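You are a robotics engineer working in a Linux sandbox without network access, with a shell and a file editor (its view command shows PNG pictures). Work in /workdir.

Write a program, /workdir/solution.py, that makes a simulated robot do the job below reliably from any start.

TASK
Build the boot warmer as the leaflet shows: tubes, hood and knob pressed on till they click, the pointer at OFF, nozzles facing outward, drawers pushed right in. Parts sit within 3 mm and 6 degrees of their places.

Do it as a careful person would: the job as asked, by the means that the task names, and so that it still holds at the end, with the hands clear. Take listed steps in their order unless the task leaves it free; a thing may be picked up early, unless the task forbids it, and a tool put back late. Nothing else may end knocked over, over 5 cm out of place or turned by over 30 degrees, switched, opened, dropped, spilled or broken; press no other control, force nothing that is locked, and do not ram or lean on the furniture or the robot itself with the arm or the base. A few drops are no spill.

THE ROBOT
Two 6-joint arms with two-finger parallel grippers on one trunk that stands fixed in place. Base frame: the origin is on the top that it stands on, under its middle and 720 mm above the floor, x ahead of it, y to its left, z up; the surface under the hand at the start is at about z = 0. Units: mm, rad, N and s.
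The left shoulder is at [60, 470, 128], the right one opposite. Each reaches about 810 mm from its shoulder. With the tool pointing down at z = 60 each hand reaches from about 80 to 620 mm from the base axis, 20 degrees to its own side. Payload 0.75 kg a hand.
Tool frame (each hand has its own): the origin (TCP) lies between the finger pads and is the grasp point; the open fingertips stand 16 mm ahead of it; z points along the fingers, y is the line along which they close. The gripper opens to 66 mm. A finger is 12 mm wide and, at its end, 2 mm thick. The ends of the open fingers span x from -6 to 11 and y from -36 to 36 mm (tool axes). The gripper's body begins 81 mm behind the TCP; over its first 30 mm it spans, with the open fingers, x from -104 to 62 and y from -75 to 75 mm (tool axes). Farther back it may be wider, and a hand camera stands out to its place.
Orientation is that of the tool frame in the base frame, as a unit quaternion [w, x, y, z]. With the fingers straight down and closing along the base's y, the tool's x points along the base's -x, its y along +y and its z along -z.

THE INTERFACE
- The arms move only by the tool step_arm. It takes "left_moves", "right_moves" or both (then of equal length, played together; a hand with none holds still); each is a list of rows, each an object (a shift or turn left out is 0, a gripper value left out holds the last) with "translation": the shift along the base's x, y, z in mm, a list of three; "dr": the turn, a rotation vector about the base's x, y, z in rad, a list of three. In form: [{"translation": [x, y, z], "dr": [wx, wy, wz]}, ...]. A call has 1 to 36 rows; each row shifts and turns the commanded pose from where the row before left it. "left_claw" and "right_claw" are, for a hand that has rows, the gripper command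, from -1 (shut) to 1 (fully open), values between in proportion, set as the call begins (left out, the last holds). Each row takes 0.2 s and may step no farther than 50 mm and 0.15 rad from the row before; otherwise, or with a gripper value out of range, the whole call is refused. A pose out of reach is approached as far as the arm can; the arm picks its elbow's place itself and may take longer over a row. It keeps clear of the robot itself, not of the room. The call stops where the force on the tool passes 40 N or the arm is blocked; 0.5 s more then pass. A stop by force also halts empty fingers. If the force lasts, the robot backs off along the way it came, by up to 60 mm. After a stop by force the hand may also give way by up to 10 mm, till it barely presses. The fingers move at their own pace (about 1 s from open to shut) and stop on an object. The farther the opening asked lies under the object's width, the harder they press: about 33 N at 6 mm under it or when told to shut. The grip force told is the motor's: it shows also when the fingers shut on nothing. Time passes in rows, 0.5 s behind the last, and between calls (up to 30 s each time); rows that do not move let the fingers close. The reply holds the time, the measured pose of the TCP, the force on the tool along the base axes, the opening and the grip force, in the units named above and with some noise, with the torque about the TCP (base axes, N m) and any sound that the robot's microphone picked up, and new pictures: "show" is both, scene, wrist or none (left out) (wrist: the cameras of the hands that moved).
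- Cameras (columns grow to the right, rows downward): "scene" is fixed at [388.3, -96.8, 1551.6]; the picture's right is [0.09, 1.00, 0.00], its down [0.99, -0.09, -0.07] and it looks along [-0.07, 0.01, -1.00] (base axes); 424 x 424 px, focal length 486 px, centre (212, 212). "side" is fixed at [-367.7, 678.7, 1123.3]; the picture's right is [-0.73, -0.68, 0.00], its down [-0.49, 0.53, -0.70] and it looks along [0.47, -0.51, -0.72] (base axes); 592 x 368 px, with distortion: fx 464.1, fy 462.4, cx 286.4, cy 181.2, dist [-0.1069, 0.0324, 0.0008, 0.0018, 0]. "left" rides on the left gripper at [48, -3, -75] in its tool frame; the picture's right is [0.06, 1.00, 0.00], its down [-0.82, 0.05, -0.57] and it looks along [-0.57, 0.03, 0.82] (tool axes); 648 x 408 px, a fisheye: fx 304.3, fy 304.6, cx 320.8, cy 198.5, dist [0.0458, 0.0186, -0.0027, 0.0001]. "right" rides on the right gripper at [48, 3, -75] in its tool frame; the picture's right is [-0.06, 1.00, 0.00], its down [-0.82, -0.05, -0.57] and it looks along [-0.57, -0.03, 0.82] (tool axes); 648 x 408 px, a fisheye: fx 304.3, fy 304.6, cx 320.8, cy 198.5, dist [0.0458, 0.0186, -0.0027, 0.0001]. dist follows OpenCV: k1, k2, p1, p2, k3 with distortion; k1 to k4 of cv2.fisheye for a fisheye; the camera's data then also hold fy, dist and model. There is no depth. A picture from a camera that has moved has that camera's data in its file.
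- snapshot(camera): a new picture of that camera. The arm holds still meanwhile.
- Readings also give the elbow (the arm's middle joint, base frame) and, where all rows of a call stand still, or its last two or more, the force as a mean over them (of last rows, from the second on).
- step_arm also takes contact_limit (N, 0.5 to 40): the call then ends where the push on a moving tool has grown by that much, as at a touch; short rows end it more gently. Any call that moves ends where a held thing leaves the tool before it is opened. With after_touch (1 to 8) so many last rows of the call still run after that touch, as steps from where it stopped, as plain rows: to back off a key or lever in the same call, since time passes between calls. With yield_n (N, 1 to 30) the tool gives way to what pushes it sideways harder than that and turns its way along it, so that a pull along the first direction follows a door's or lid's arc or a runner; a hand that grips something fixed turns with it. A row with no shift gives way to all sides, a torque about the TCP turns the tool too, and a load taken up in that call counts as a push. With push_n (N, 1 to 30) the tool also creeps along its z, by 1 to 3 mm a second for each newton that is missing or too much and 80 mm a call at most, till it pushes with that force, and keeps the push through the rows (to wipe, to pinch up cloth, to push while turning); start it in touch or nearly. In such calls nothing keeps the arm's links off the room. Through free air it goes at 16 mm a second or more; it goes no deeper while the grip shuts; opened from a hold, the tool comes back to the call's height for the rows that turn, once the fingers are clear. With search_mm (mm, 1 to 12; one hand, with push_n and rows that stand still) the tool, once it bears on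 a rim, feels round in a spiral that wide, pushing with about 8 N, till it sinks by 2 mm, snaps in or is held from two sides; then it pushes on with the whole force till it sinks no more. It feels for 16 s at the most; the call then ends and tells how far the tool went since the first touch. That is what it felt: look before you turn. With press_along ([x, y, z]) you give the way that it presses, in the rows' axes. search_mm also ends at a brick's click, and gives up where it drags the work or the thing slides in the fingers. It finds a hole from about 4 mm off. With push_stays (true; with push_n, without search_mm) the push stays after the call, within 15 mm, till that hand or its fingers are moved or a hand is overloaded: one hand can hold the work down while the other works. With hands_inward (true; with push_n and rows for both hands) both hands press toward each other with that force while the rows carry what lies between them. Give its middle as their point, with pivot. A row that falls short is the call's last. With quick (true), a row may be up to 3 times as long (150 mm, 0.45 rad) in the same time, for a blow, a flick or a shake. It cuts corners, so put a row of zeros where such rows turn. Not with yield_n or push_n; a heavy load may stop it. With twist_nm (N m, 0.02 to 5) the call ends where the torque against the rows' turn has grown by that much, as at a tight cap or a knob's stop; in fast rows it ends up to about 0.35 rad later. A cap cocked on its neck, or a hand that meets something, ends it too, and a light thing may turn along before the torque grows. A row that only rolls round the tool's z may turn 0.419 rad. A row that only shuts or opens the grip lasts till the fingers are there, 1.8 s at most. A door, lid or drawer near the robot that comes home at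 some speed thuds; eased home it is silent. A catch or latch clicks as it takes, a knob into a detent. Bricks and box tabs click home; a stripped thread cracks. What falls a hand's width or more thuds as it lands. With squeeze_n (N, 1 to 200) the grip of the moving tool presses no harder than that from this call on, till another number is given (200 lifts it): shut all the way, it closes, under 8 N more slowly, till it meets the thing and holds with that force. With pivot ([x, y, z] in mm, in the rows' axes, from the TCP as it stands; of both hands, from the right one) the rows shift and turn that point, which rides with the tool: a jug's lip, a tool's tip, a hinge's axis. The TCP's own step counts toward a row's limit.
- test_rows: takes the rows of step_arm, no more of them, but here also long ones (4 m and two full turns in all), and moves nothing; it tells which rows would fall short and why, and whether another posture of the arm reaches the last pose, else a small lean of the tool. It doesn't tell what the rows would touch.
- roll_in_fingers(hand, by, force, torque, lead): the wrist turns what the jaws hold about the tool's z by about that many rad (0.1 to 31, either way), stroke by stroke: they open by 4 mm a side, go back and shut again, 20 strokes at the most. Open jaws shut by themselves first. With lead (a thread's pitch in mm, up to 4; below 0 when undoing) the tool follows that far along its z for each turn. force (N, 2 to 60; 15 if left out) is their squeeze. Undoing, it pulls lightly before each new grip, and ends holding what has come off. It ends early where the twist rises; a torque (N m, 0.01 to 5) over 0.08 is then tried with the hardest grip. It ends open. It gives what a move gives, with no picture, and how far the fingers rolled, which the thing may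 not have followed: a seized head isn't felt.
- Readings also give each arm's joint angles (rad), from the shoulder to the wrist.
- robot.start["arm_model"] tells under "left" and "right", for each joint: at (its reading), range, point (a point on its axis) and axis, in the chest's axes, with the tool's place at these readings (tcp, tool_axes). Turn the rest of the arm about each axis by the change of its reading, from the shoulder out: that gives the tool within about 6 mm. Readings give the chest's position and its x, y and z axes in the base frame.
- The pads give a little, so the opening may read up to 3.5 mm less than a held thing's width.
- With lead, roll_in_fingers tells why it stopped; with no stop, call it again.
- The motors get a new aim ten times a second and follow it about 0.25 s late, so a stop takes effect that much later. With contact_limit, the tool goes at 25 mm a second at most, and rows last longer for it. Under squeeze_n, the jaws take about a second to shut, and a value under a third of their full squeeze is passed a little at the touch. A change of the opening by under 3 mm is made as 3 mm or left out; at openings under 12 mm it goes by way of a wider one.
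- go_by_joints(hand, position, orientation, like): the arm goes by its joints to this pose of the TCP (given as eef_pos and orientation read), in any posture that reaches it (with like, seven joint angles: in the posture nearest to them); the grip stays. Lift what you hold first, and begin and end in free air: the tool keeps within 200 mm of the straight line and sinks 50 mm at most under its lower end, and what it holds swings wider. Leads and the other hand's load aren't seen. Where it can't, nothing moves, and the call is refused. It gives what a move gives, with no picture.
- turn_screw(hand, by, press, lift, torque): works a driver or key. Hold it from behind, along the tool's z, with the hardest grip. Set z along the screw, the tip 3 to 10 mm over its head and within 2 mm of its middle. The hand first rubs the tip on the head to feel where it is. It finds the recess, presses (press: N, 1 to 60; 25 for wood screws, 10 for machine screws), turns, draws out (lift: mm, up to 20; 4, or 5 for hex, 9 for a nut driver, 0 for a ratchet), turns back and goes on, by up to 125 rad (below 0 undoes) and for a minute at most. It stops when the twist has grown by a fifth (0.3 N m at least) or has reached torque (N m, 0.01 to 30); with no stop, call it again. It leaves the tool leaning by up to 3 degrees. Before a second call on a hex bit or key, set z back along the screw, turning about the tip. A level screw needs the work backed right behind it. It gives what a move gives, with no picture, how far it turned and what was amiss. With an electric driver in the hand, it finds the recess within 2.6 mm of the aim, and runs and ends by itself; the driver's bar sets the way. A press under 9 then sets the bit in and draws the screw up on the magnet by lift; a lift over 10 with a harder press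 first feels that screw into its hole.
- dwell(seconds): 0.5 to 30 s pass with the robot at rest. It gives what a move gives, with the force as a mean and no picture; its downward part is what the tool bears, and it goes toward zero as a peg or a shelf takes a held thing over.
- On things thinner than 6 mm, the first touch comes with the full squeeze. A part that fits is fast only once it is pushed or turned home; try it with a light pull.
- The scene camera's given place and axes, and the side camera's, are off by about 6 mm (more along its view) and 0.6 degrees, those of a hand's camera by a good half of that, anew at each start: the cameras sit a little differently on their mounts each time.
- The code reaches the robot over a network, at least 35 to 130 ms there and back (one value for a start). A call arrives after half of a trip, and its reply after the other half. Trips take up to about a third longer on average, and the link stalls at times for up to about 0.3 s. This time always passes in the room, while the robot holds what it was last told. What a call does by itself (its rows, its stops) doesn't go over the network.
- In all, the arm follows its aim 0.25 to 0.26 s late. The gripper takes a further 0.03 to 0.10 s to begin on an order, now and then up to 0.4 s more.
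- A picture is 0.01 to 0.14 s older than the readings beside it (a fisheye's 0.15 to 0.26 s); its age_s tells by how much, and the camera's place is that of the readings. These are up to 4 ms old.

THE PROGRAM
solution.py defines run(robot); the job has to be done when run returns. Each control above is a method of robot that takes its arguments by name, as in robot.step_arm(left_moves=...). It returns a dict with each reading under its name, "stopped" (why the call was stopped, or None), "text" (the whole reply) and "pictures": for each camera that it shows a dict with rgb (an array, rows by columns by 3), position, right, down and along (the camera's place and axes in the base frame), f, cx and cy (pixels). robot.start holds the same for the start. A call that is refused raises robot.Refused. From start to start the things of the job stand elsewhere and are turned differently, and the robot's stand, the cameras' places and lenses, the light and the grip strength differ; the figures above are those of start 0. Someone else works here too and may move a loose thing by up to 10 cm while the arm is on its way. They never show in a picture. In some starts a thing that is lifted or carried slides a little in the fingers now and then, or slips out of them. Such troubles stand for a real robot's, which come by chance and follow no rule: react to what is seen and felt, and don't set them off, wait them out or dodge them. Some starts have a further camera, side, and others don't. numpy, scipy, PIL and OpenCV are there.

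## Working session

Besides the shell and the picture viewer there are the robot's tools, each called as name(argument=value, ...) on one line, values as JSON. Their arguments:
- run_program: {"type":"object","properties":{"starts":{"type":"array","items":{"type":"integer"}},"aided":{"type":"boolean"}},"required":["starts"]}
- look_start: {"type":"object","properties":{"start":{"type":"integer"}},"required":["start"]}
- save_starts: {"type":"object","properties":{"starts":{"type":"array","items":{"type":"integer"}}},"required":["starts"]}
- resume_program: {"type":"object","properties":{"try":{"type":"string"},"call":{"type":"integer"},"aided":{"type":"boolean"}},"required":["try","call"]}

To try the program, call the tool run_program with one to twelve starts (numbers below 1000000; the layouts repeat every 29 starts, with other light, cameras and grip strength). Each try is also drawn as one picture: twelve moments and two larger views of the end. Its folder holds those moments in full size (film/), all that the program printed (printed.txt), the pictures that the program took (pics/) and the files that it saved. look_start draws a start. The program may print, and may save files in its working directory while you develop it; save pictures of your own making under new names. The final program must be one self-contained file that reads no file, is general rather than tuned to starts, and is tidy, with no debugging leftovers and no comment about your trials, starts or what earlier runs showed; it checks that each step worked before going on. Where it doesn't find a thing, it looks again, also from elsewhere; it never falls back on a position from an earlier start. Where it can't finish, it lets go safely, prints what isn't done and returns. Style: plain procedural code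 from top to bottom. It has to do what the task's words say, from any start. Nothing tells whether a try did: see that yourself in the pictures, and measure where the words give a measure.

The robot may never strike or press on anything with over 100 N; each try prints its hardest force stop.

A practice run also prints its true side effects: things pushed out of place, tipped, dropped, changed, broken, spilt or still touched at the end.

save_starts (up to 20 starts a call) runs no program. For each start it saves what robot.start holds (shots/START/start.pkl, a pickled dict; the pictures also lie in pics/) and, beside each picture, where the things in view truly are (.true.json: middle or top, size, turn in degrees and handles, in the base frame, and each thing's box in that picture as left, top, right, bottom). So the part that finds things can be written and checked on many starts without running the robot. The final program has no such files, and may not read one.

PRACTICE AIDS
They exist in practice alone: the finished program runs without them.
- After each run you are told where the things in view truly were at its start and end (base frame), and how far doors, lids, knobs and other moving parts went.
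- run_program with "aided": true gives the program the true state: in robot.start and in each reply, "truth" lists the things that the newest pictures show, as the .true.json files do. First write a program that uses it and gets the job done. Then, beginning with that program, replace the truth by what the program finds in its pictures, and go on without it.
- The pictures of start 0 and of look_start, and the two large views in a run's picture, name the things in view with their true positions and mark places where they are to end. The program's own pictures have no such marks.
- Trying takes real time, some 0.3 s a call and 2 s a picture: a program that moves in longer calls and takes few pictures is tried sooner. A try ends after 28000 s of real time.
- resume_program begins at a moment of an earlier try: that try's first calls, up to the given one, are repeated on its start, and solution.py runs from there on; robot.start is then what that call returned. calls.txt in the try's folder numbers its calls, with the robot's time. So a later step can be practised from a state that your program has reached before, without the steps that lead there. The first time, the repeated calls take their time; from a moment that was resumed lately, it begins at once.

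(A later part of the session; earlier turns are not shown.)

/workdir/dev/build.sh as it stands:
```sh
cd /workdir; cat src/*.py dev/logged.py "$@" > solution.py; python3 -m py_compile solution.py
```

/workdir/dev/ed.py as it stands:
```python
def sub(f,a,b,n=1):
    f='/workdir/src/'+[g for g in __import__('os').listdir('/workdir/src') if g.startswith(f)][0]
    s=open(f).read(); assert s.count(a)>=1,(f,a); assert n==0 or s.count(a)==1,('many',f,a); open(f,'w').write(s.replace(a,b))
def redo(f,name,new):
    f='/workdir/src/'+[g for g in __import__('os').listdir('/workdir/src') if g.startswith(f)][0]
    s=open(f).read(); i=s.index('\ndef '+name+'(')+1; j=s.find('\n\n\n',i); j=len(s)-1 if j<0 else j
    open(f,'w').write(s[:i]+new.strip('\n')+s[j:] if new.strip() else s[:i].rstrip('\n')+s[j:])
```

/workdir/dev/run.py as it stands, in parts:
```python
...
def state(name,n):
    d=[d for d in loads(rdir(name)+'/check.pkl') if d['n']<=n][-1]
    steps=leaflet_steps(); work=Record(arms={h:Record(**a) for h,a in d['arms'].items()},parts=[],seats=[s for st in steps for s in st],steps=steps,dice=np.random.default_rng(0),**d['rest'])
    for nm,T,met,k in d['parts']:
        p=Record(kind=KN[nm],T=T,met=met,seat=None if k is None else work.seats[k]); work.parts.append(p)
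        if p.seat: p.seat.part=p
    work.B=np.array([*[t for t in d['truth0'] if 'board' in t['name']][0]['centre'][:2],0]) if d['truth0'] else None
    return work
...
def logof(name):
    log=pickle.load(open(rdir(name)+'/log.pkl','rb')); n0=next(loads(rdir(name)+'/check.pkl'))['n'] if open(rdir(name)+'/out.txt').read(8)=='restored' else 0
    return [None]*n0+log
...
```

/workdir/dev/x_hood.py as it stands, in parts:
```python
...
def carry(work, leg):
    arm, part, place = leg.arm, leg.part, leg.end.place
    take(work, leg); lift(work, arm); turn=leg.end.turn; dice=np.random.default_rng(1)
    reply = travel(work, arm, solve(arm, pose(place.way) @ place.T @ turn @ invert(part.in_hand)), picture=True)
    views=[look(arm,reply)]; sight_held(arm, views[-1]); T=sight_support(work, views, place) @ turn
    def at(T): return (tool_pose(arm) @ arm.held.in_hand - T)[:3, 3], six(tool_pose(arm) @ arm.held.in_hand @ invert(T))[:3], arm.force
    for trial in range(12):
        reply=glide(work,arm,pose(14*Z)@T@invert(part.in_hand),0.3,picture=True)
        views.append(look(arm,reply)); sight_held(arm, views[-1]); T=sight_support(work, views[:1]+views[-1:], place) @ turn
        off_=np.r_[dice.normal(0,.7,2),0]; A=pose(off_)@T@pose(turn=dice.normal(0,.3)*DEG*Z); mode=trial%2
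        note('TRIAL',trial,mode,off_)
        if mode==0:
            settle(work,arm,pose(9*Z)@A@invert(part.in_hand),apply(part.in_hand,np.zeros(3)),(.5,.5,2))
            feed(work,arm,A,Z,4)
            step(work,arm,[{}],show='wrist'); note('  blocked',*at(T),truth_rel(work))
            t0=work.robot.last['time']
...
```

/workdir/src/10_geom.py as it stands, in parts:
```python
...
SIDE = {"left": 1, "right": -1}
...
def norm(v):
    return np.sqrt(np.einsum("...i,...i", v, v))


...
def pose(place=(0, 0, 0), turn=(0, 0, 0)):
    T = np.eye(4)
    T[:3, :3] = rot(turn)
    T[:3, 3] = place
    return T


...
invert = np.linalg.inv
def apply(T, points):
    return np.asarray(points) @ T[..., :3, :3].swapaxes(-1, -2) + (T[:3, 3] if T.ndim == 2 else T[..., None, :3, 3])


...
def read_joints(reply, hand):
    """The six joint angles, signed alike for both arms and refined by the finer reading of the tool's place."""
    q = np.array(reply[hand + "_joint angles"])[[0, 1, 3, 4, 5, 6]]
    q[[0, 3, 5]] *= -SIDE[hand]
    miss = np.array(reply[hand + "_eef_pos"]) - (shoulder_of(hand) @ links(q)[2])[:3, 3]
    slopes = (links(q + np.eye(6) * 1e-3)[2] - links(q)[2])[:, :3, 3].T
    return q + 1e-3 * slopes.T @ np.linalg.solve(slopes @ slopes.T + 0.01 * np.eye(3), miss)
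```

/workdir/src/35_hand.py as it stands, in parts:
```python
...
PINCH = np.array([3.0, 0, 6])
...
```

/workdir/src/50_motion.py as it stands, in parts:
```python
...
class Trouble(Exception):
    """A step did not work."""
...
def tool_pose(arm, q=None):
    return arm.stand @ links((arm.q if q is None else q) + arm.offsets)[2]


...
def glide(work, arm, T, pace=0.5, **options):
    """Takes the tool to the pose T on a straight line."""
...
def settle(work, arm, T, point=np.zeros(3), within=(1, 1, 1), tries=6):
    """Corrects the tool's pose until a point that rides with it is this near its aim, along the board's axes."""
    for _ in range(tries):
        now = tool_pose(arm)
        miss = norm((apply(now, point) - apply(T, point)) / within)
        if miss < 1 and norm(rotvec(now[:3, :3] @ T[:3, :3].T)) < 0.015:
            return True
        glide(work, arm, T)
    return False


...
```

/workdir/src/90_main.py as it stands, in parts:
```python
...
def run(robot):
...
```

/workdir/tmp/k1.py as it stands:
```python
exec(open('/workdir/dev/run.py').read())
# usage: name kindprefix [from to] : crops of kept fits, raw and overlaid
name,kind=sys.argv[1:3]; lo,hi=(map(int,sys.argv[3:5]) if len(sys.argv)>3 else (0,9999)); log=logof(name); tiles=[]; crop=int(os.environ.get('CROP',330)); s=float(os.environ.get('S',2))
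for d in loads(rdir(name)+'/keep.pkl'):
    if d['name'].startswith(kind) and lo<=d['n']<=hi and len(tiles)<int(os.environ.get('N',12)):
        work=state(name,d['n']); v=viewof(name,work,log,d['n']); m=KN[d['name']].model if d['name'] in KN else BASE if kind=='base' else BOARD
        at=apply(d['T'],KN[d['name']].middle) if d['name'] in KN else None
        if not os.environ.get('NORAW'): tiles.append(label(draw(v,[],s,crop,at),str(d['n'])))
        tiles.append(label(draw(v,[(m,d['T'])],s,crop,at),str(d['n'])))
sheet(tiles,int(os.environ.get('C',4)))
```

resume_program(try="015_start11", call=263, aided=true)

```text
start 11: the program ran to its end; ended at 839 s after 202 calls; force stops 0; side effects: warmer filter0 is still touched; warmer hood is still touched; picture: runs/016_start11/film.png
truly, at the start (base frame, mm): orange nozzle middle [499.0, 179.0, 20.0], turned 142.0 degrees; orange nozzle middle [481.0, -247.0, 21.0], turned -44.0 degrees; orange nozzle middle [436.0, 259.0, 24.0], turned -140.0 degrees; orange nozzle middle [486.0, -338.0, 20.0], turned -85.0 degrees; white filter cartridge middle [213.0, 243.0, 31.0], turned 149.0 degrees; blue drip drawer middle [249.0, 136.0, 22.0], turned 176.0 degrees; white filter cartridge middle [254.0, -474.0, 31.0], turned -138.0 degrees; blue drip drawer middle [220.0, -305.0, 22.0], turned 127.0 degrees; long air tube middle [450.0, 310.0, 89.0], turned -90.0 degrees; long air tube middle [450.0, -460.0, 89.0], turned -90.0 degrees; short air tube middle [375.0, 310.0, 59.0], turned -90.0 degrees; short air tube middle [373.0, -570.0, 18.0], turned 83.0 degrees; grey filter hood middle [270.0, 355.0, 23.0], turned 95.0 degrees; red timer knob middle [127.0, -333.0, 9.0], turned -41.0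 degrees; boot warmer base middle [345.0, -75.0, 49.0], turned -90.0 degrees; leaflet middle [619.0, 310.0, 133.0], turned -90.0 degrees
truly, at the end (base frame, mm): orange nozzle middle [500.0, 179.0, 20.0], turned 141.0 degrees; orange nozzle middle [482.0, -247.0, 21.0], turned -44.0 degrees; orange nozzle middle [437.0, 260.0, 24.0], turned -140.0 degrees; orange nozzle middle [486.0, -338.0, 21.0], turned -86.0 degrees; white filter cartridge middle [387.0, -74.0, 81.0], turned 89.0 degrees; blue drip drawer middle [347.0, 35.0, 29.0], turned 90.0 degrees; white filter cartridge middle [349.0, -74.0, 81.0], turned -90.0 degrees; blue drip drawer middle [347.0, -183.0, 29.0], turned -90.0 degrees; long air tube middle [451.0, 311.0, 89.0], turned -90.0 degrees; long air tube middle [451.0, -459.0, 89.0], turned -90.0 degrees; short air tube middle [376.0, 311.0, 59.0], turned -90.0 degrees; short air tube middle [373.0, -570.0, 18.0], turned 83.0 degrees; grey filter hood middle [368.0, -71.0, 118.0], turned -87.0 degrees; red timer knob middle [127.0, -333.0, 9.0], turned -41.0 degrees; boot warmer base middle [347.0, -74.0, 49.0], turned -90.0 degrees; beige work board middle [346.0, -74.0, 14.0], turned -90.0 degrees
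```

```bash
cd /workdir; cut -c1-200 runs/016_start11/out.txt | grep -v "   held\|  support\|^  File\|^    [~a-z]" | sed 's/array//g' | head -150
```

```text
restored /workdir/runs/015_start11/check.pkl 263 0.5999999999999801
== #263 t=532 hood right cost 0.1 grip 22 from [-211.7  -51.8   15.5] to seat [21.8  0.2 79. ]
   seen 0.85 [-1.3 -0.2  0.  -0.2 -0.6  0.4] err[-1.  -0.5 -0.1] yaw 150/151 tilt 1/0
   seen 0.82 [ 0.   0.1 -0.1  0.2  0.   0.2] err[-0.8 -0.5  0.1] yaw 150/151 tilt 1/0
   at [ 0.1 -0.3  0.  -0.6 -0.7  0.3] [0.2 0.  1.9]
   shut 56.7 57.2 [1.3 1.1 7.2]
TRIAL 0 0 [0.2 0.6 0. ]
      feed 2.2 lag -1.2 [ 0.9 -2.6  1. ] [3.2 6.4 0.9]
      feed -2.8 lag 3.8 [ 1.  -2.6  1. ] [1.  3.8 1.4]
  blocked [ 1.2 -2.1  0.9] [-0.1 -0.  -0.7] [1.6 4.1 1.4] ([23.0, 0.0, 62.0], -92.0, -90.0, 9, [345.0, -76.0, 49.0])
   #288 None ['the right tool went since the first touch: [-1.0, 1.6, -1.0]']
  searched 17.9 s [ 1.4 -0.7 -8.2] [-0.  -0.6 -4.1] [-4.9 -4.7  5.7] ([23.0, 1.0, 53.0], -94.0, -90.0, 7, [345.0, -76.0, 49.0])
  eased [ 1.7 -1.1 -8.1] [-0.1 -0.6 -4.5] [-1.5  1.4 -0.7]
TRIAL 1 1 [-0.9  0.6  0. ]
     down [-1.9  2.   6.2] [-1.7 -2.2  0.2] [ 0.5 -1.5  2.8]
     down [-1.6  2.1  2.7] [-1.6 -2.2  0.2] [ 0.2 -1.1  2.5]
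     down [-1.3  1.9  0.9] [-1.8 -2.4  0.1] [-1.4 -2.9  8.8]
  blocked [-1.  1.  0.] [-1.3  2.1  0.8] [-1.7 -2.5  0.1] [-1.5 -1.6  9.3] ([17.0, 6.0, 64.0], -90.0, -90.0, 20, [345.0, -76.0, 49.0])
     slide [-1.4  2.   0.7] [-1.7 -2.5  0.3] [-1.8 -1.4 11. ]
     slide [-1.5  2.   0.6] [-1.8 -2.5  0.7] [-3.1 -1.2 11.5]
     slide [-1.8  2.6  1.3] [-0.8 -1.4  0.8] [-3.1 -0.9 10. ]
     slide [-2.1  3.1  1.7] [-0.  -0.7  1. ] [-3.3 -3.2 12.6]
     slide [-2.   3.1  1.7] [ 0.1 -0.5  0.9] [-2.2 -3.  12.6]
  slid [-2.1  3.1  1.7] [ 0.2 -0.5  0.9] [-2.5 -2.3 11.3] ([17.0, 4.0, 65.0], -89.0, -90.0, 18, [345.0, -75.0, 49.0])
  eased [-2.1  3.1  2.1] [ 0.1 -0.6  0.9] [-1.7 -2.5  1.7]
TRIAL 2 0 [0.2 0.  0. ]
      feed 2.3 lag 2.4 [-1.5  1.   4.7] [-5.8 -0.4  5.4]
  blocked [-1.2  1.   3.9] [0.3 0.1 0.1] [-4.1  0.3  4.1] ([18.0, 3.0, 67.0], -90.0, -90.0, 18, [345.0, -75.0, 49.0])
   #318 stopped in row 1 (right hand): it sank and bears again, or is held from two sides; the commanded pose is now the measured one ['the right tool went since the first touch: [-4.6, -5.2, -8.4]']
stop stopped in row 1 (right hand): it sank and bears again, or is held from two sides; the commanded pose is now the measured one
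  searched 11.7 s [-5.6 -3.4 -5.1] [ 0.9 -0.3  4.2] [-1.6 -2.5 -0.6] ([12.0, -2.0, 58.0], -85.0, -90.0, 18, [346.0, -75.0, 49.0])
  eased [-5.9 -3.5 -5.1] [ 0.8 -0.3  4.3] [-1.4 -2.6 -0.6]
TRIAL 3 1 [-0.5 -0.1  0. ]
     down [3.  1.3 6.3] [-1.9  1.8 -0.6] [ 0.2 -0.1  1.3]
     down [3.2 1.3 3.1] [-2.1  1.8 -0.5] [-0.6 -0.8  2.9]
     down [3.5 1.6 2.9] [-2.1  1.7 -0.3] [-3.  -3.8 12.6]
  blocked [ 1.  1. -0.] [3.7 1.8 2.9] [-2.   1.6 -0.2] [-2.2 -3.5 11.6] ([23.0, 5.0, 67.0], -90.0, -90.0, 16, [346.0, -75.0, 49.0])
     slide [3.2 1.7 3.1] [-1.6  1.2 -0.2] [2.1 3.3 4.7]
     slide [-0.6  0.2  2.2] [-1.5  1.4 -0.5] [2.1 4.6 5.5]
     slide [-0.3  0.5  2.5] [-0.4  0.6 -0.2] [2.9 3.3 5.1]
     slide [0.8 1.7 2.7] [ 0.3 -0.5 -0.1] [2.1 2.5 5.8]
     slide [0.9 1.8 2.6] [ 0.4 -0.7 -0. ] [-3.2 -1.4  8.8]
  slid [0.9 1.9 2.6] [ 0.5 -0.7 -0. ] [-0.7 -2.5  9.9] ([19.0, 4.0, 66.0], -90.0, -90.0, 19, [346.0, -75.0, 49.0])
  eased [0.9 1.9 2.8] [ 0.4 -0.8 -0. ] [-1.6 -2.5  1.7]
TRIAL 4 0 [-0.5 -0.2  0. ]
      feed 6.2 lag 0.5 [-0.7  0.5  6.7] [-0.5  0.7  0.5]
      feed 1.2 lag 1.5 [-0.9  0.3  2.7] [0.2 0.  1.4]
      feed -3.8 lag 2.6 [-0.6  0.3 -1.2] [0.1 0.7 0.4]
      feed -8.8 lag 6.1 [-0.3  0.6 -2.7] [-4.  -2.5 12.6]
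  blocked [-0.8  0.5 -2.7] [ 0.2 -0.1 -0. ] [-3.6 -3.  12.8] ([18.0, 3.0, 61.0], -90.0, -90.0, 18, [346.0, -75.0, 49.0])
   #347 stopped in row 1 (right hand): it sank and bears again, or is held from two sides; the commanded pose is now the measured one ['the right tool went since the first touch: [-7.8, -6.6, -1.8]']
stop stopped in row 1 (right hand): it sank and bears again, or is held from two sides; the commanded pose is now the measured one
  searched 16.3 s [-8.1 -3.9 -4.4] [ 4.5 -1.   3.6] [-0.3  1.   0.4] ([10.0, -4.0, 59.0], -86.0, -90.0, 19, [346.0, -75.0, 49.0])
  eased [-8.4 -3.6 -4.3] [ 4.5 -1.   3.6] [-0.6  0.4 -1.1]
TRIAL 5 1 [-0.2  0.9  0. ]
     down [-0.7 -1.9  5.1] [ 2.1 -2.2  0. ] [0.8 0.3 1. ]
     down [-1.4 -1.6  1. ] [ 2.  -2.2  0. ] [-0.1  0.2  1.6]
     down [-1.3 -1.5 -0.2] [ 2.  -2.3  0.1] [-1.5 -0.4  9.3]
  blocked [-1. -1. -0.] [-1.3 -1.5 -0.4] [ 2.  -2.4  0.2] [-2.2 -1.1  6.2] ([15.0, 0.0, 63.0], -90.0, -90.0, 22, [346.0, -75.0, 49.0])
     slide [-0.9 -1.  -1.9] [ 1.7 -2.1  0.6] [ -9.2 -11.5   6.2]
     slide [ 1.5  1.8 -1.3] [ 2.2 -2.1 -0. ] [-6.  -8.6  5.4]
     slide [ 2.4  1.7 -2. ] [ 1.2 -1.3 -0.1] [-4.  -7.   3.3]
     slide [ 2.   1.1 -2.4] [-0.1 -0.2 -0.1] [-1.8 -4.2 -0.9]
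     slide [ 1.2  1.1 -2.5] [ 0.1 -0.2  0.2] [4.5 4.  2.1]
  slid [ 1.3  1.  -2.5] [ 0.1 -0.3  0.3] [4.2 5.  1.2] ([20.0, 4.0, 61.0], -89.0, -90.0, 17, [346.0, -75.0, 49.0])
  eased [ 2.3  0.5 -2.2] [ 0.2 -0.5 -0.2] [ 0.1 -0.3 -0.6]
TRIAL 6 0 [-0.3  0.1  0. ]
      feed 4.4 lag 0.2 [-0.1 -0.9  4.6] [0.6 0.8 1.4]
      feed -0.6 lag 0.3 [-0.7 -1.5 -0.4] [0.1 0.5 3.4]
      feed -5.6 lag 4.9 [-0.5 -0.1 -0.8] [-2.6 -1.3  8.3]
  blocked [-0.7  0.2 -0.9] [-0.1 -0.3  0.8] [-2.  -1.2  7.1] ([16.0, 2.0, 62.0], -89.0, -90.0, 21, [346.0, -75.0, 49.0])
   #379 None ['the right tool went since the first touch: [-2.9, -1.9, -4.4]']
  searched 16.9 s [-2.8 -1.5 -5.1] [ 1.  -1.5  0.5] [ -8.5 -10.1  10.8] ([13.0, 0.0, 58.0], -89.0, -90.0, 19, [346.0, -75.0, 49.0])
  eased [-3.3 -1.4 -5.2] [ 0.8 -1.2  1.1] [-0.1 -2.   2.2]
TRIAL 7 1 [ 1.5 -0.8  0. ]
     down [ 3.3  2.8 11.4] [-1.5  1.5  0. ] [-7.5 -3.5 25. ]
  blocked [1. 1. 0.] [ 3.3  3.  11.4] [-1.4  1.5  0. ] [-7.  -3.6 25. ] ([20.0, 5.0, 78.0], -89.0, -90.0, 18, [346.0, -74.0, 49.0])
     slide [ 3.2  2.9 11.4] [-1.2  1.1  0.3] [-5.4 -0.5 26. ]
     slide [ 1.9  1.1 11. ] [-1.1  1.1  0.4] [-0.6  3.4 18. ]
     slide [ 1.8  1.2 11.9] [0.1 0.3 0.4] [ 0.8  4.4 15.5]
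     slide [ 2.9  2.5 11.5] [ 0.4 -0.8  0.9] [-4.4 -0.8 26.2]
     slide [ 3.   2.7 11.6] [ 0.5 -1.   0.8] [-4.1 -1.5 22.6]
  slid [ 3.   2.8 11.5] [ 0.5 -1.   0.8] [-5.2 -1.5 23. ] ([19.0, 3.0, 78.0], -88.0, -90.0, 18, [346.0, -74.0, 49.0])
  eased [ 3.8  3.2 12.1] [ 1.3 -1.1  0.1] [-2.2 -2.7  2.4]
TRIAL 8 0 [-0.4 -1.2  0. ]
      feed 5.0 lag 1.8 [-0.1 -1.2  6.8] [0.5 0.9 1.5]
      feed 0.0 lag 5.1 [0.1 1.6 5.1] [-0.1  0.   0.7]
      feed -5.0 lag 3.9 [-0.2  0.  -1. ] [-1.   0.4  1.3]
      feed -10.0 lag 8.5 [ 1.   1.7 -1.5] [-3.7 -4.1  7.3]
  blocked [ 0.6  0.6 -1.6] [ 0.8 -1.   0.3] [-3.  -3.4  7.1] ([17.0, 2.0, 63.0], -90.0, -90.0, 18, [346.0, -74.0, 49.0])
   #413 None ['the right tool went since the first touch: [-4.0, -5.5, -4.4]']
  searched 16.8 s [-3.4 -5.3 -6. ] [ 0.  -1.1 -0.3] [-5.6 -6.7  9. ] ([13.0, -4.0, 59.0], -90.0, -90.0, 17, [346.0, -74.0, 49.0])
  eased [-1.9 -5.  -5.2] [ 0.5 -1.2 -0.7] [ 1.1  3.1 -0.9]
TRIAL 9 1 [ 0.1 -0.9  0. ]
     down [-0.7 -3.1  5.7] [ 1.9 -2.1 -0.2] [-0.3 -0.3  0.8]
     down [-0.7 -3.2  3. ] [ 1.9 -2.2 -0.2] [-0.6  0.2  2.9]
     down [-0.1 -2.1  2.7] [ 1.9 -2.6  0.2] [-0.1 -1.5  5.8]
  blocked [-1. -1. -0.] [ 0.  -2.   2.4] [ 2.  -2.6  0.1] [ 0.2 -0.2  7. ] ([20.0, -1.0, 63.0], -89.0, -90.0, 20, [346.0, -74.0, 49.0])
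     slide [ 1.1 -2.   0.8] [ 2.  -2.5 -0. ] [-4.  -6.1  6.8]
     slide [ 2.9 -2.1 -0.4] [ 2.  -2.2 -0.6] [ -7.9 -11.9   7.3]
     slide [ 3.  -2.  -0.7] [ 0.8 -1.  -0.3] [-4.8 -6.7  5.5]
     slide [ 2.8 -2.1 -1. ] [-0.  -0.1 -0.1] [-2.6 -4.9  3.4]
     slide [ 2.7 -2.1 -1.1] [-0.1 -0.5 -0.1] [1.3 2.5 3.4]
  slid [ 2.6 -2.1 -1.2] [-0.3 -0.7  0.2] [2.2 1.7 4.4] ([24.0, 0.0, 60.0], -89.0, -90.0, 14, [346.0, -74.0, 49.0])
  eased [ 2.4 -2.3 -1.3] [-0.6 -0.6  0.5] [ 1.1  0.3 -0.5]
TRIAL 10 0 [0.1 0.  0. ]
      feed 3.4 lag 3.0 [ 0.2 -0.1  6.4] [-0.5  1.1  1.1]
      feed -1.6 lag 4.5 [0.7 0.  2.8] [0.5 0.8 1.3]
      feed -6.6 lag 6.8 [ 1.  -0.1  0.1] [-2.3 -1.6  6.3]
  blocked [ 1.1 -0.1  0.1] [ 0.3 -0.7 -0.1] [-3.4 -2.1  6.7] ([22.0, 1.0, 63.0], -90.0, -90.0, 17, [346.0, -74.0, 49.0])
   #446 stopped in row 1 (right hand): it sank and bears again, or is held from two sides; the commanded pose is now the measured one ['the right tool went since the first touch: [-1.5, -1.3, -4.0]']
stop stopped in row 1 (right hand): it sank and bears again, or is held from two sides; the commanded pose is now the measured one
  searched 16.6 s [-0.6 -1.5 -3.7] [0.1 0.  1. ] [-2.2 -1.8  2. ] ([19.0, 0.0, 60.0], -89.0, -90.0, 15, [347.0, -74.0, 49.0])
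  eased [-0.6 -1.5 -3.7] [0.1 0.  1. ] [-1.8 -1.3  1.1]
TRIAL 11 1 [0.4 0.6 0. ]
     down [-0.4  1.3  5.3] [-2.  -2.6 -0. ] [-0.4 -3.   9.4]
  blocked [-1.  1. -0.] [-0.5  1.3  5. ] [-2.  -2.6  0.1] [ 0.5 -3.9  7.5] ([20.0, 4.0, 70.0], -88.0, -90.0, 4, [347.0, -74.0, 49.0])
     slide [-0.4  1.6  4.6] [-2.  -2.5  0.2] [-1.4 -4.5  8.1]
     slide [-0.7  1.3  4.2] [-1.9 -2.2  0.4] [1.3 1.4 4.7]
     slide [-0.8  1.3  4.2] [-0.9 -1.2  0.7] [1.4 1.  4.8]
     slide [-0.4  1.6  4.5] [-0.1 -0.4  0.5] [ 1.8 -0.8  4.4]
     slide [-0.2  1.7  4.5] [ 0.1 -0.4  0.4] [-2.2 -3.4  7.4]
  slid [-0.1  1.8  4.5] [ 0.1 -0.4  0.4] [-1.3 -3.5  8.6] ([22.0, 3.0, 69.0], -87.0, -90.0, 1, [347.0, -74.0, 49.0])
  eased [-0.1  1.8  4.7] [ 0.3 -0.4  0.1] [ 1.6 -2.9  2.4]
!! CRASH Traceback (most recent call last):
SystemError

END #465 t=839 cpu=13 ['hood', 'knob', 'long tube', 'long tube', 'short tube', 'short tube', 'nozzle', 'nozzle', 'nozzle', 'nozzle']
```

```bash
cd /workdir; export OMP_NUM_THREADS=1; grep "   held\|  support\|TRIAL" runs/016_start11/out.txt | cut -c1-190 | head -16; S=1.2 CROP=440 N=6 NORAW=1 C=3 python3 tmp/k1.py 016_start11 hood
```

```text
   held 0.82 [2038, -267, -141, 83, 2043, 1695, -64] [-0.7 -0.3 -0.3 -0.3 -0.5 -1.2] open 56.7 err[-1.   0.   0.5] yaw 151/151 tilt 0/0
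   held 0.83 [2110, -266, -191, 116, -151, 94, -23] [-0.1  0.  -0.  -0.1  0.   0. ] open 56.7 err[ 0.3 -0.1  0.6] yaw -90/-90 tilt 4/4
   support 0.86 1167 [ 0.  -0.2  0.   0.4 -0.5  0.1]
   held 0.83 [2109, -182, 58, 133, -170, 103, -197] [ 0.1  0.   0.1  0.  -0.1 -0. ] open 56.7 err[ 0.4 -0.4  0.1] yaw -90/-90 tilt 1/1
   support 0.84 2358 [-0.  -0.   0.  -0.3 -0.2  0.1]
TRIAL 0 0 [0.2 0.6 0. ]
   held 0.31 [-72, -224, 191, -143, -97, -451, -294] [ -5.6 -17.    1.5  -1.7   1.9   1.3] open 56.3 err[ -2.3  -3.7 -16.7] yaw -91/-91 tilt 18/6
   support 0.73 2418 [-0.3  0.   0.1 -0.1  0.2  0.1]
TRIAL 1 1 [-0.9  0.6  0. ]
   held 0.31 [208, -11, -39, -124, 8, -392, -169] [-0.7 -0.7  0.  -0.   0.7 -0.2] open 56.3 err[  2.   -2.  -17.3] yaw -90/-90 tilt 1/18
   support 0.75 2736 [-0.1 -0.  -0.1  0.1  0.3  0.1]
TRIAL 2 0 [0.2 0.  0. ]
   held 0.36 [372, -118, 192, -150, -84, -198, -254] [ 0.6 -0.6 -0.2 -0.2  0.3  0.5] open 56.3 err[  3.2  -2.6 -17.6] yaw -89/-90 tilt 0/18
   support 0.79 2865 [ 0.  -0.2  0.   0.3  0.1  0.1]
TRIAL 3 1 [-0.5 -0.1  0. ]
   held 0.36 [390, -145, 234, -136, -57, -197, -98] [-0.   0.1  0.   0.   0.4 -0.1] open 56.3 err[  3.1  -3.1 -17.9] yaw -90/-90 tilt 0/18
```

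View /workdir/tmp/a.png

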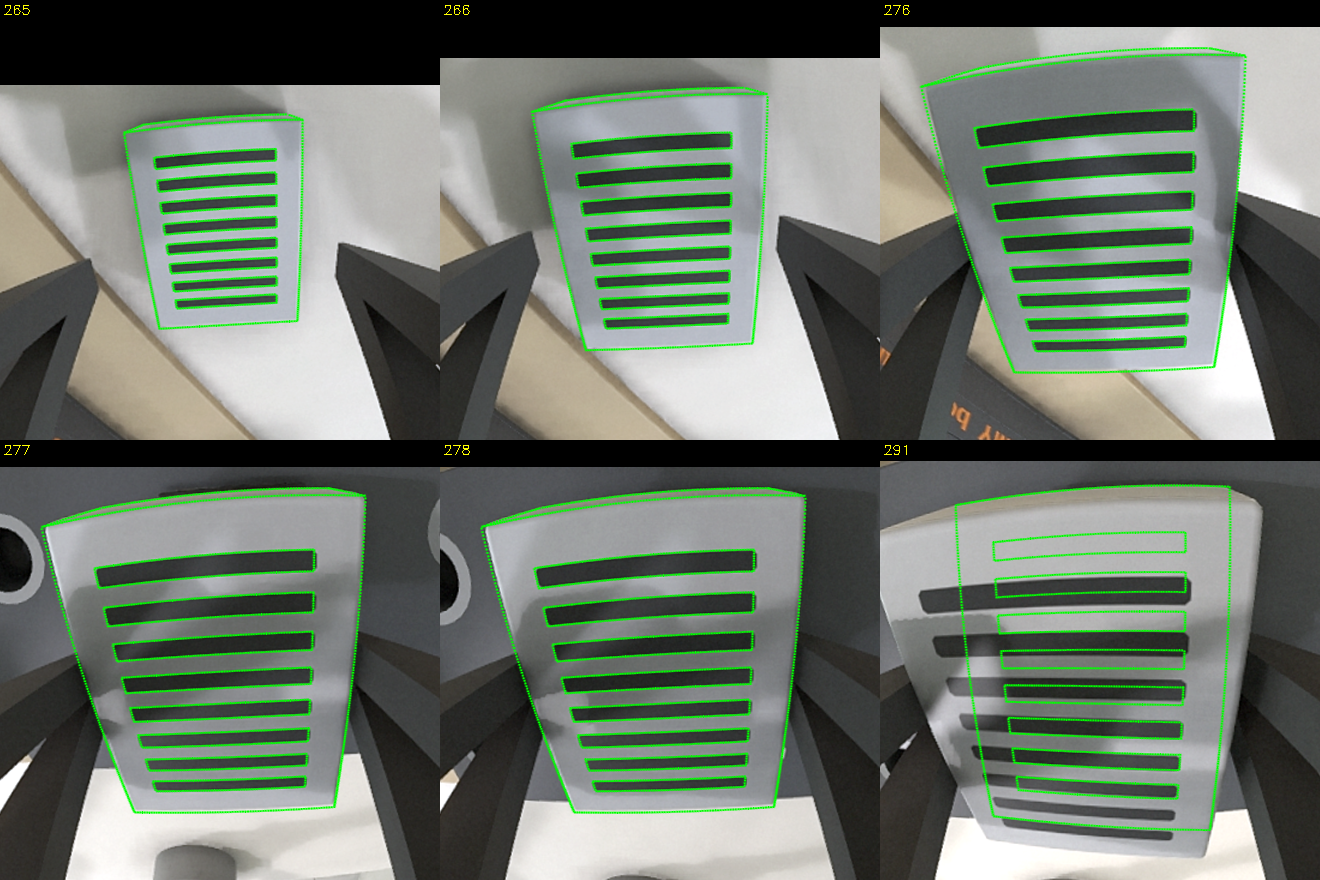

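```bash
cd /workdir; export OMP_NUM_THREADS=1; cat > tmp/f1.py <<'E'
exec(open('/workdir/dev/run.py').read())
name=sys.argv[1]; a,b=map(int,sys.argv[2:4]); log=logof(name); work=state(name,a)
for n in range(a,b+1):
    nm,k,r=log[n-1]
    if nm!='step_arm': print(n,nm); continue
    for h in SIDE:
        if h+'_moves' in k:
            T=tool_pose(work.arms[h],read_joints(r,h)); print(n,h[0],'%.1f'%r['time'],len(k[h+'_moves']),'cmd',sum(np.array(x.get('translation',[0,0,0]),float) for x in k[h+'_moves']),'pinch',apply(T,PINCH),'F',r[h+'_ft_force'],'open',r[h+'_opening'],r[h+'_grasp_force'],[(t['name'][-5:],t['centre'],t['yaw'],t['tilt']) for t in r.get('truth',[]) if len(sys.argv)>4 and sys.argv[4] in t['name'] and r['pictures']])
E
python3 tmp/f1.py 016_start11 276 291 hood
```

```text
276 r 555.1 4 cmd [ 0.1 -0.1 25.8] pinch [-210.6  -50.8   64.5] F [0.7, 0.5, -4.0] open 56.7 32.8 [(' hood', [135.0, -126.0, 61.0], 151.0, 0)]
277 r 561.5 25 cmd [230.7  47.9  71.2] pinch [ 21.2   5.3 141.5] F [-1.8, -0.1, 0.4] open 56.7 33.4 [(' hood', [366.0, -70.0, 138.0], -90.0, 4)]
278 r 563.9 6 cmd [  0.4  -5.5 -29.6] pinch [ 21.1   2.8 122.1] F [0.4, 1.3, 14.2] open 56.7 32.9 [(' hood', [366.0, -72.0, 119.0], -90.0, 1)]
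279 r 565.3 1 cmd [  1.   -2.4 -20.2] pinch [ 22.    3.5 120.1] F [-2.7, -0.6, 28.3] open 57.0 32.9 []
280 r 566.2 1 cmd [ -0.3  -2.6 -13.6] pinch [ 22.1   3.7 118.9] F [-4.3, -1.8, 30.8] open 57.4 33.1 []
281 r 567.6 1 cmd [  0.1  -3.2 -12.4] pinch [20.4  1.9 89. ] F [-1.5, 1.3, 17.5] open 57.0 32.3 []
282 r 568.7 2 cmd [ 2.7  0.1 20.3] pinch [20.4  1.4 89.3] F [1.3, 5.8, 0.9] open 57.0 33.3 []
283 r 569.9 2 cmd [ 1.5 -1.  17.4] pinch [19.7  0.8 89.9] F [5.2, 12.5, -4.8] open 57.0 32.9 []
284 r 571.0 2 cmd [ 2.2 -0.5 16.9] pinch [ 23.2  -3.4 104.8] F [1.1, 5.9, -3.8] open 57.0 32.7 []
285 r 572.0 1 cmd [ -3.4   1.  -18.8] pinch [22.9 -2.2 98.6] F [3.2, 6.4, 0.9] open 57.0 32.9 []
286 r 572.9 1 cmd [ 0.8  1.1 -3.3] pinch [23.  -2.2 98.6] F [1.0, 3.8, 1.4] open 57.0 33.0 []
287 r 573.7 1 cmd [0. 0. 0.] pinch [23.  -2.2 98.5] F [1.6, 4.1, 1.4] open 57.0 32.3 [(' hood', [368.0, -76.0, 111.0], -92.0, 9)]
288 r 591.6 1 cmd [0. 0. 0.] pinch [23.  -0.8 89.4] F [-4.9, -4.7, 5.7] open 56.3 30.5 [(' hood', [368.0, -75.0, 102.0], -94.0, 7)]
289 r 592.5 1 cmd [ 2.2 -3.7  9.1] pinch [23.3 -1.2 89.5] F [-1.5, 1.4, -0.7] open 56.3 30.9 []
290 r 593.3 1 cmd [ 0.7  0.9 12.9] pinch [23.5 -1.8 95. ] F [-0.4, -1.6, -2.4] open 56.3 30.4 []
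291 r 595.0 5 cmd [-2.   2.  18.3] pinch [ 24.   -1.4 109.5] F [0.4, 0.7, -2.4] open 56.3 30.9 [(' hood', [369.0, -75.0, 122.0], -91.0, 6)]
```

```bash
cd /workdir; export OMP_NUM_THREADS=1 OPENBLAS_NUM_THREADS=1; cat > tmp/e.py <<'E'
exec(open('/workdir/dev/ed.py').read())
sub('50','''        glide(work, arm, T)
    return False
''','''        if norm(arm.force) > 14:
            raise Trouble("something is in the way")
        glide(work, arm, T)
    return False
''')
s=open('/workdir/dev/x_hood.py').read()
s=s.replace("    for trial in range(12):\n","    settle(work,arm,pose(30*Z)@T@invert(part.in_hand),apply(part.in_hand,np.zeros(3)),(.7,.7,2))\n    for trial in range(12):\n").replace("pose(14*Z)@T@invert(part.in_hand),0.3","pose(14*Z)@T@invert(part.in_hand),0.15")
open('/workdir/dev/x_hood.py','w').write(s)
E
python3 tmp/e.py; sh dev/build.sh dev/x_hood.py
```

```text
(no output)
```

resume_program(try="015_start11", call=263, aided=true)

```text
start 11: the program ran to its end; ended at 830 s after 193 calls; force stops 0; side effects: warmer hood is still touched; picture: runs/017_start11/film.png
truly, at the start (base frame, mm): orange nozzle middle [499.0, 179.0, 20.0], turned 142.0 degrees; orange nozzle middle [481.0, -247.0, 21.0], turned -44.0 degrees; orange nozzle middle [436.0, 259.0, 24.0], turned -140.0 degrees; orange nozzle middle [486.0, -338.0, 20.0], turned -85.0 degrees; white filter cartridge middle [213.0, 243.0, 31.0], turned 149.0 degrees; blue drip drawer middle [249.0, 136.0, 22.0], turned 176.0 degrees; white filter cartridge middle [254.0, -474.0, 31.0], turned -138.0 degrees; blue drip drawer middle [220.0, -305.0, 22.0], turned 127.0 degrees; long air tube middle [450.0, 310.0, 89.0], turned -90.0 degrees; long air tube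 middle [450.0, -460.0, 89.0], turned -90.0 degrees; short air tube middle [375.0, 310.0, 59.0], turned -90.0 degrees; short air tube middle [373.0, -570.0, 18.0], turned 83.0 degrees; grey filter hood middle [270.0, 355.0, 23.0], turned 95.0 degrees; red timer knob middle [127.0, -333.0, 9.0], turned -41.0 degrees; boot warmer base middle [345.0, -75.0, 49.0], turned -90.0 degrees; leaflet middle [619.0, 310.0, 133.0], turned -90.0 degrees
truly, at the end (base frame, mm): orange nozzle middle [499.0, 180.0, 20.0], turned 142.0 degrees; orange nozzle middle [481.0, -247.0, 21.0], turned -44.0 degrees; orange nozzle middle [436.0, 260.0, 24.0], turned -140.0 degrees; orange nozzle middle [486.0, -338.0, 20.0], turned -86.0 degrees; white filter cartridge middle [385.0, -75.0, 81.0], turned 90.0 degrees; white filter cartridge middle [347.0, -75.0, 81.0], turned -90.0 degrees; blue drip drawer middle [345.0, -184.0, 29.0], turned -90.0 degrees; long air tube middle [450.0, 310.0, 89.0], turned -90.0 degrees; long air tube middle [449.0, -460.0, 89.0], turned -90.0 degrees; short air tube middle [375.0, 310.0, 59.0], turned -90.0 degrees; short air tube middle [373.0, -570.0, 18.0], turned 83.0 degrees; grey filter hood middle [365.0, -72.0, 100.0], turned -90.0 degrees; red timer knob middle [127.0, -333.0, 9.0], turned -41.0 degrees; boot warmer base middle [344.0, -75.0, 49.0], turned -90.0 degrees; beige work board middle [345.0, -75.0, 14.0], turned -90.0 degrees; yellow football shirt middle [627.0, -65.0, 35.0], its own corners (two of the hem, then the upper outer ends) [[546.0, -61.0, 2.0], [622.0, -42.0, 1.0], [643.0, -163.0, 1.0], [566.0, 8.0, 3.0]], the middle of its top edge [719.0, -118.0, 2.0], 17% lying open
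```

```bash
cd /workdir; cut -c1-170 runs/017_start11/out.txt | grep -v "   held\|  support\|^  File\|^    [~a-z]\|feed\|^stop" | sed 's/array//g' | head -130
```

```text
restored /workdir/runs/016_start11/check.pkl 263 0.0
== #263 t=532 hood right cost 0.1 grip 22 from [-211.7  -51.8   15.5] to seat [21.8  0.2 79. ]
   seen 0.86 [-1.2 -0.1  0.1 -0.2 -0.6  0.4] err[-0.9 -0.5 -0.1] yaw 150/151 tilt 1/0
   seen 0.85 [ 0.  -0.  -0.   0.1 -0.1  0.2] err[-0.8 -0.5  0. ] yaw 150/151 tilt 0/0
   at [-0.2 -0.3  0.1 -0.7  0.2  0.5] [ 0.3  2.9 -0.5]
   shut 56.7 57.2 [ 0.3  3.1 -0.2]
TRIAL 0 0 [0.2 0.6 0. ]
  blocked [0.9 1.9 4.5] [ 0.4 -0.4 -0.1] [1.  3.4 8.2] ([23.0, 2.0, 50.0], -90.0, -90.0, 1, [345.0, -75.0, 49.0])
   #295 None ['the right tool went since the first touch: [-1.0, -4.3, -2.1]']
  searched 16.9 s [ 0.5 -0.   2.6] [ 4.8 -1.5  0.7] [-0.1  0.8  7.7] ([22.0, -1.0, 48.0], -89.0, -90.0, 5, [345.0, -75.0, 49.0])
  eased [-0.  -0.   3.5] [ 4.8 -1.5  0.8] [ 1.2  3.8 -1.9]
TRIAL 1 1 [-0.9  0.6  0. ]
     down [-2.5  2.1  8.4] [-2.  -2.   0.1] [0.1 0.5 0.8]
     down [-2.8  1.6  4.6] [-2.  -2.   0.2] [0.3 1.  1.6]
     down [-2.6  1.6  4.2] [-1.9 -2.1  0.1] [ 1.7  1.3 11.8]
  blocked [-1.  1.  0.] [-2.6  1.6  4.2] [-1.9 -2.1  0.1] [ 1.   2.5 11.5] ([19.0, 2.0, 49.0], -90.0, -90.0, 2, [345.0, -75.0, 49.0])
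     slide [-2.5  1.7  4.1] [-1.8 -2.2  0.2] [ 0.4  1.3 12.5]
     slide [-2.4  1.6  4.2] [-1.7 -2.2  0.2] [-0.6  2.7 10.5]
     slide [-1.5  2.   4. ] [-0.6 -1.2  0.5] [-0.8 -0.6 11.8]
     slide [-1.5  2.1  4. ] [ 0.3 -0.3  0.5] [-1.   1.2 12.5]
     slide [-1.4  2.1  4.1] [ 0.4 -0.5  0.5] [-0.6  1.8 10.5]
  slid [-1.4  2.1  4.1] [ 0.4 -0.5  0.5] [-0.9 -1.3  7.8] ([21.0, 2.0, 50.0], -90.0, -90.0, 0, [345.0, -75.0, 49.0])
  eased [-1.5  2.1  4.2] [ 0.4 -0.4  0.5] [ 1.1  1.9 -0.8]
TRIAL 2 0 [0.2 0.  0. ]
  blocked [0.  0.4 1.7] [0.1 0.1 0.4] [-0.6  0.1  4.9] ([22.0, 0.0, 47.0], -90.0, -90.0, 1, [345.0, -75.0, 49.0])
   #326 None ['the right tool went since the first touch: [-1.8, -2.1, -0.3]']
  searched 17.2 s [-1.1 -1.   1.1] [ 1.2 -0.7 -0.1] [2.4 3.  9. ] ([22.0, 0.0, 47.0], -90.0, -90.0, 2, [344.0, -76.0, 49.0])
  eased [-1.4 -1.   3.6] [ 1.1 -0.6  0.3] [ 0.5 -1.7 -0.8]
TRIAL 3 1 [-0.5 -0.1  0. ]
     down [1.6 1.9 7.9] [-1.7  1.7 -0.3] [1.1 0.7 1. ]
     down [1.8 2.2 5.1] [-1.7  1.7 -0. ] [0.3 0.1 0.5]
     down [2.  2.8 4. ] [-1.6  1.6 -0.5] [-1.   0.3 11.4]
  blocked [ 1.  1. -0.] [2.  2.8 4. ] [-1.6  1.6 -0.5] [-0.5  1.3 11.6] ([25.0, 4.0, 49.0], -91.0, -90.0, 2, [344.0, -76.0, 49.0])
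     slide [1.8 2.6 4. ] [-1.1  1.3 -0.1] [2.6 3.7 8.3]
     slide [0.7 1.4 4.2] [-0.7  1.  -0.6] [5.1 6.4 8.5]
     slide [-0.9 -0.7  1.5] [-0.4  0.6 -0.2] [5.1 6.2 2.8]
     slide [-0.7 -0.5  1.6] [ 0.4 -0.4 -0. ] [3.5 4.4 3.7]
     slide [-0.2  0.1  1.6] [ 0.6 -0.4 -0.2] [-2.9 -5.7  1.6]
  slid [-0.2  0.   1.6] [ 0.4 -0.2 -0.2] [-4.  -6.5  1.9] ([22.0, 1.0, 47.0], -90.0, -90.0, 1, [344.0, -76.0, 49.0])
  eased [0.1 0.2 1.8] [ 0.4 -0.4  0.1] [-1.3 -1.  -1.1]
TRIAL 4 0 [-0.5 -0.2  0. ]
  blocked [0.2 0.6 1.3] [ 0.2 -0.3 -0. ] [ 0.8  1.2 10.1] ([22.0, 1.0, 47.0], -90.0, -90.0, 0, [344.0, -76.0, 49.0])
   #358 None ['the right tool went since the first touch: [-1.1, -1.7, -0.1]']
  searched 16.8 s [-0.8 -0.6  1.1] [ 1.7 -0.8  0.1] [-0.9 -1.6  9.2] ([21.0, -1.0, 47.0], -90.0, -90.0, 2, [344.0, -76.0, 49.0])
  eased [-0.6 -0.4  1.9] [ 1.7 -0.9  0.5] [-2.3 -1.7  1.7]
TRIAL 5 1 [-0.2  0.9  0. ]
     down [-2.7 -1.3  4.8] [ 2.1 -2.1  0.3] [1.4 1.3 1.6]
     down [-2.2 -0.6  4.3] [ 2.3 -2.2  0.3] [ 0.3 -0.3  4.6]
  blocked [-1. -1. -0.] [-2.2 -0.6  4.3] [ 2.3 -2.2  0.3] [ 0.6 -0.5  5.2] ([19.0, -1.0, 50.0], -90.0, -90.0, 3, [344.0, -76.0, 49.0])
     slide [-1.4  0.3  3.8] [ 2.3 -2.2  0.2] [-4.5 -5.5  2.7]
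     slide [0.7 0.4 2.3] [ 1.9 -2.   0.1] [-5.1 -6.6  4.2]
     slide [0.5 0.5 1.7] [ 0.8 -1.   0.1] [-4.9 -8.1  0.8]
     slide [0.1 0.4 1.5] [ 0.2 -0.2  0. ] [-3.8 -5.8 -0.2]
     slide [0.1 0.6 1.5] [ 0.2 -0.2  0. ] [-3.9 -5.9 -0.3]
  slid [0.1 0.6 1.5] [ 0.2 -0.2  0. ] [-2.9 -6.5 -1. ] ([22.0, 0.0, 47.0], -90.0, -90.0, 0, [344.0, -76.0, 49.0])
  eased [0.1 0.5 1.6] [ 0.1 -0.2 -0.1] [-0.5 -1.3 -0.6]
TRIAL 6 0 [-0.3  0.1  0. ]
  blocked [-0.3  0.3  4. ] [ 0.  -0.1  0.2] [-1.2  1.3  7. ] ([21.0, 0.0, 50.0], -90.0, -90.0, 0, [344.0, -76.0, 49.0])
   #385 stopped in row 1 (right hand): it sank and bears again, or is held from two sides; the commanded pose is now the measured one ['the right tool went since the firs
  searched 14.8 s [0.4 0.6 1.2] [-0.3  1.8  0.2] [1.2 1.4 6. ] ([23.0, 1.0, 47.0], -90.0, -90.0, 1, [344.0, -76.0, 49.0])
  eased [0.3 0.6 1.4] [-0.3  1.8  0.2] [-2.9 -2.8 -0.2]
TRIAL 7 1 [ 1.5 -0.8  0. ]
     down [3.4 0.8 7. ] [-2.1  2.  -0.4] [0.8 2.4 0.1]
     down [3.2 0.4 3.3] [-1.9  2.3 -0.2] [1.  0.7 8.9]
  blocked [1. 1. 0.] [3.3 0.5 3.2] [-1.9  2.2 -0.1] [ 1.1 -0.5  8.9] ([26.0, 1.0, 49.0], -90.0, -90.0, 3, [344.0, -76.0, 49.0])
     slide [3.2 0.4 3.2] [-1.6  2.  -0.2] [2.9 5.3 5.6]
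     slide [ 2.9 -0.2  3.5] [-1.3  1.5 -0.7] [5.2 7.5 4.6]
     slide [ 2.3 -0.1  3.4] [-0.2  0.7 -0.4] [5.1 7.8 4.9]
     slide [ 1.7 -0.7  4.5] [ 0.7 -0.3 -0.4] [3.3 5.3 6.4]
     slide [ 1.8 -0.6  4.3] [ 0.4 -0.2 -0.2] [-3.7 -5.   4.4]
  slid [ 1.7 -0.5  4. ] [ 0.3 -0.1 -0.1] [-3.4 -4.4  4.5] ([24.0, 0.0, 50.0], -90.0, -90.0, 1, [344.0, -76.0, 49.0])
  eased [ 3.4 -0.1  4.2] [ 0.5 -0.3 -0.5] [0.7 0.4 3.1]
TRIAL 8 0 [-0.4 -1.2  0. ]
  blocked [ 0.4 -0.1  1.2] [ 0.5 -0.4  0.1] [-1.8 -1.2  7.3] ([22.0, 0.0, 47.0], -90.0, -90.0, 1, [344.0, -76.0, 49.0])
   #416 None ['the right tool went since the first touch: [-0.9, 0.5, -0.2]']
  searched 16.8 s [0.2 0.4 1.4] [ 0.8 -1.4 -0.5] [ 4.1  4.8 12.6] ([22.0, 0.0, 47.0], -91.0, -90.0, 1, [344.0, -75.0, 49.0])
  eased [0.3 0.6 2. ] [ 0.9 -1.4 -0.6] [ 1.   0.5 -1.2]
TRIAL 9 1 [ 0.1 -0.9  0. ]
     down [-1.6 -3.1  4.4] [ 2.1 -2.  -0.2] [2.4 4.  1.6]
     down [-1.1 -2.8  4.3] [ 2.6 -2.5  0. ] [0.8 0.7 8.9]
  blocked [-1. -1. -0.] [-1.1 -2.7  4.3] [ 2.6 -2.5  0. ] [1.6 1.  7.9] ([21.0, -3.0, 49.0], -90.0, -90.0, 3, [344.0, -75.0, 49.0])
     slide [-0.5 -1.7  4.3] [ 2.7 -2.5 -0.2] [-2.9 -4.1 -0.3]
     slide [ 0.1 -0.1  3.4] [ 2.4 -2.3  0.1] [-4.6 -4.2 -0.5]
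     slide [0.1 0.  4.4] [ 1.7 -1.3 -0. ] [-4.5 -5.1 -1.6]
     slide [-0.  -0.2  4.1] [ 0.9 -0.5 -0.3] [-3.9 -3.  -0.6]
     slide [-0.2 -0.4  4. ] [ 0.6 -0.3 -0.1] [-2.4 -2.2 -1. ]
  slid [-0.1 -0.3  4.1] [ 0.6 -0.3 -0.1] [-3.1 -1.8 -0.9] ([22.0, 0.0, 49.0], -91.0, -90.0, 1, [344.0, -75.0, 49.0])
  eased [0.1 0.2 3.9] [ 0.8 -0.3  0.1] [ 1.1  1.1 -0.7]
TRIAL 10 0 [0.1 0.  0. ]
  blocked [0.4 0.9 4.1] [ 0.4 -0.5 -0.7] [-0.1  0.6 14.7] ([22.0, 1.0, 50.0], -91.0, -90.0, 0, [344.0, -75.0, 49.0])
   #441 stopped in row 1 (right hand): it sank and bears again, or is held from two sides; the commanded pose is now the measured one ['the right tool went since the firs
  searched 12.8 s [ 0.7 -0.2  2.5] [ 3.8 -2.8  0.5] [-0.4 -1.3  2.2] ([22.0, -1.0, 48.0], -89.0, -90.0, 4, [344.0, -75.0, 49.0])
  eased [ 0.7 -0.1  2.7] [ 3.8 -2.8  0.5] [-0.7 -1.3  0.1]
TRIAL 11 1 [0.4 0.6 0. ]
     down [-0.5  2.6  4.3] [-2.1 -2.1  0.1] [2.5 6.  3.7]
     down [-0.3  2.8  4.2] [-1.6 -2.5  0.3] [ 1.4  2.1 11.6]
  blocked [-1.  1. -0.] [-0.3  2.8  4.2] [-1.6 -2.5  0.3] [ 1.6  1.5 10.9] ([21.0, 3.0, 49.0], -90.0, -90.0, 2, [344.0, -75.0, 49.0])
     slide [-0.2  2.8  4.2] [-1.4 -2.6  0.3] [ 0.1 -1.4 17.1]
     slide [-0.2  2.8  4.2] [-1.4 -2.5  0.3] [-1.7 -0.7 12.6]
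     slide [-0.4  3.   4.3] [-0.4 -1.5  0.3] [-2.8  0.  14.9]
     slide [-0.5  3.   4.4] [ 0.4 -0.7  0.4] [-2.8  0.2 15.7]
     slide [-0.4  2.9  4.5] [ 0.5 -0.7  0.3] [-0.9  1.3 12. ]
  slid [-0.4  3.   4.4] [ 0.4 -0.6  0.3] [-3.  -1.2 10.5] ([21.0, 3.0, 50.0], -90.0, -90.0, 0, [344.0, -75.0, 49.0])
  eased [-0.4  3.   4.5] [ 0.6 -0.6  0.4] [1.9 1.2 3.7]
!! CRASH Traceback (most recent call last):
SystemError

END #456 t=830 cpu=12 ['hood', 'knob', 'long tube', 'long tube', 'short tube', 'short tube', 'nozzle', 'nozzle', 'nozzle', 'nozzle']
```

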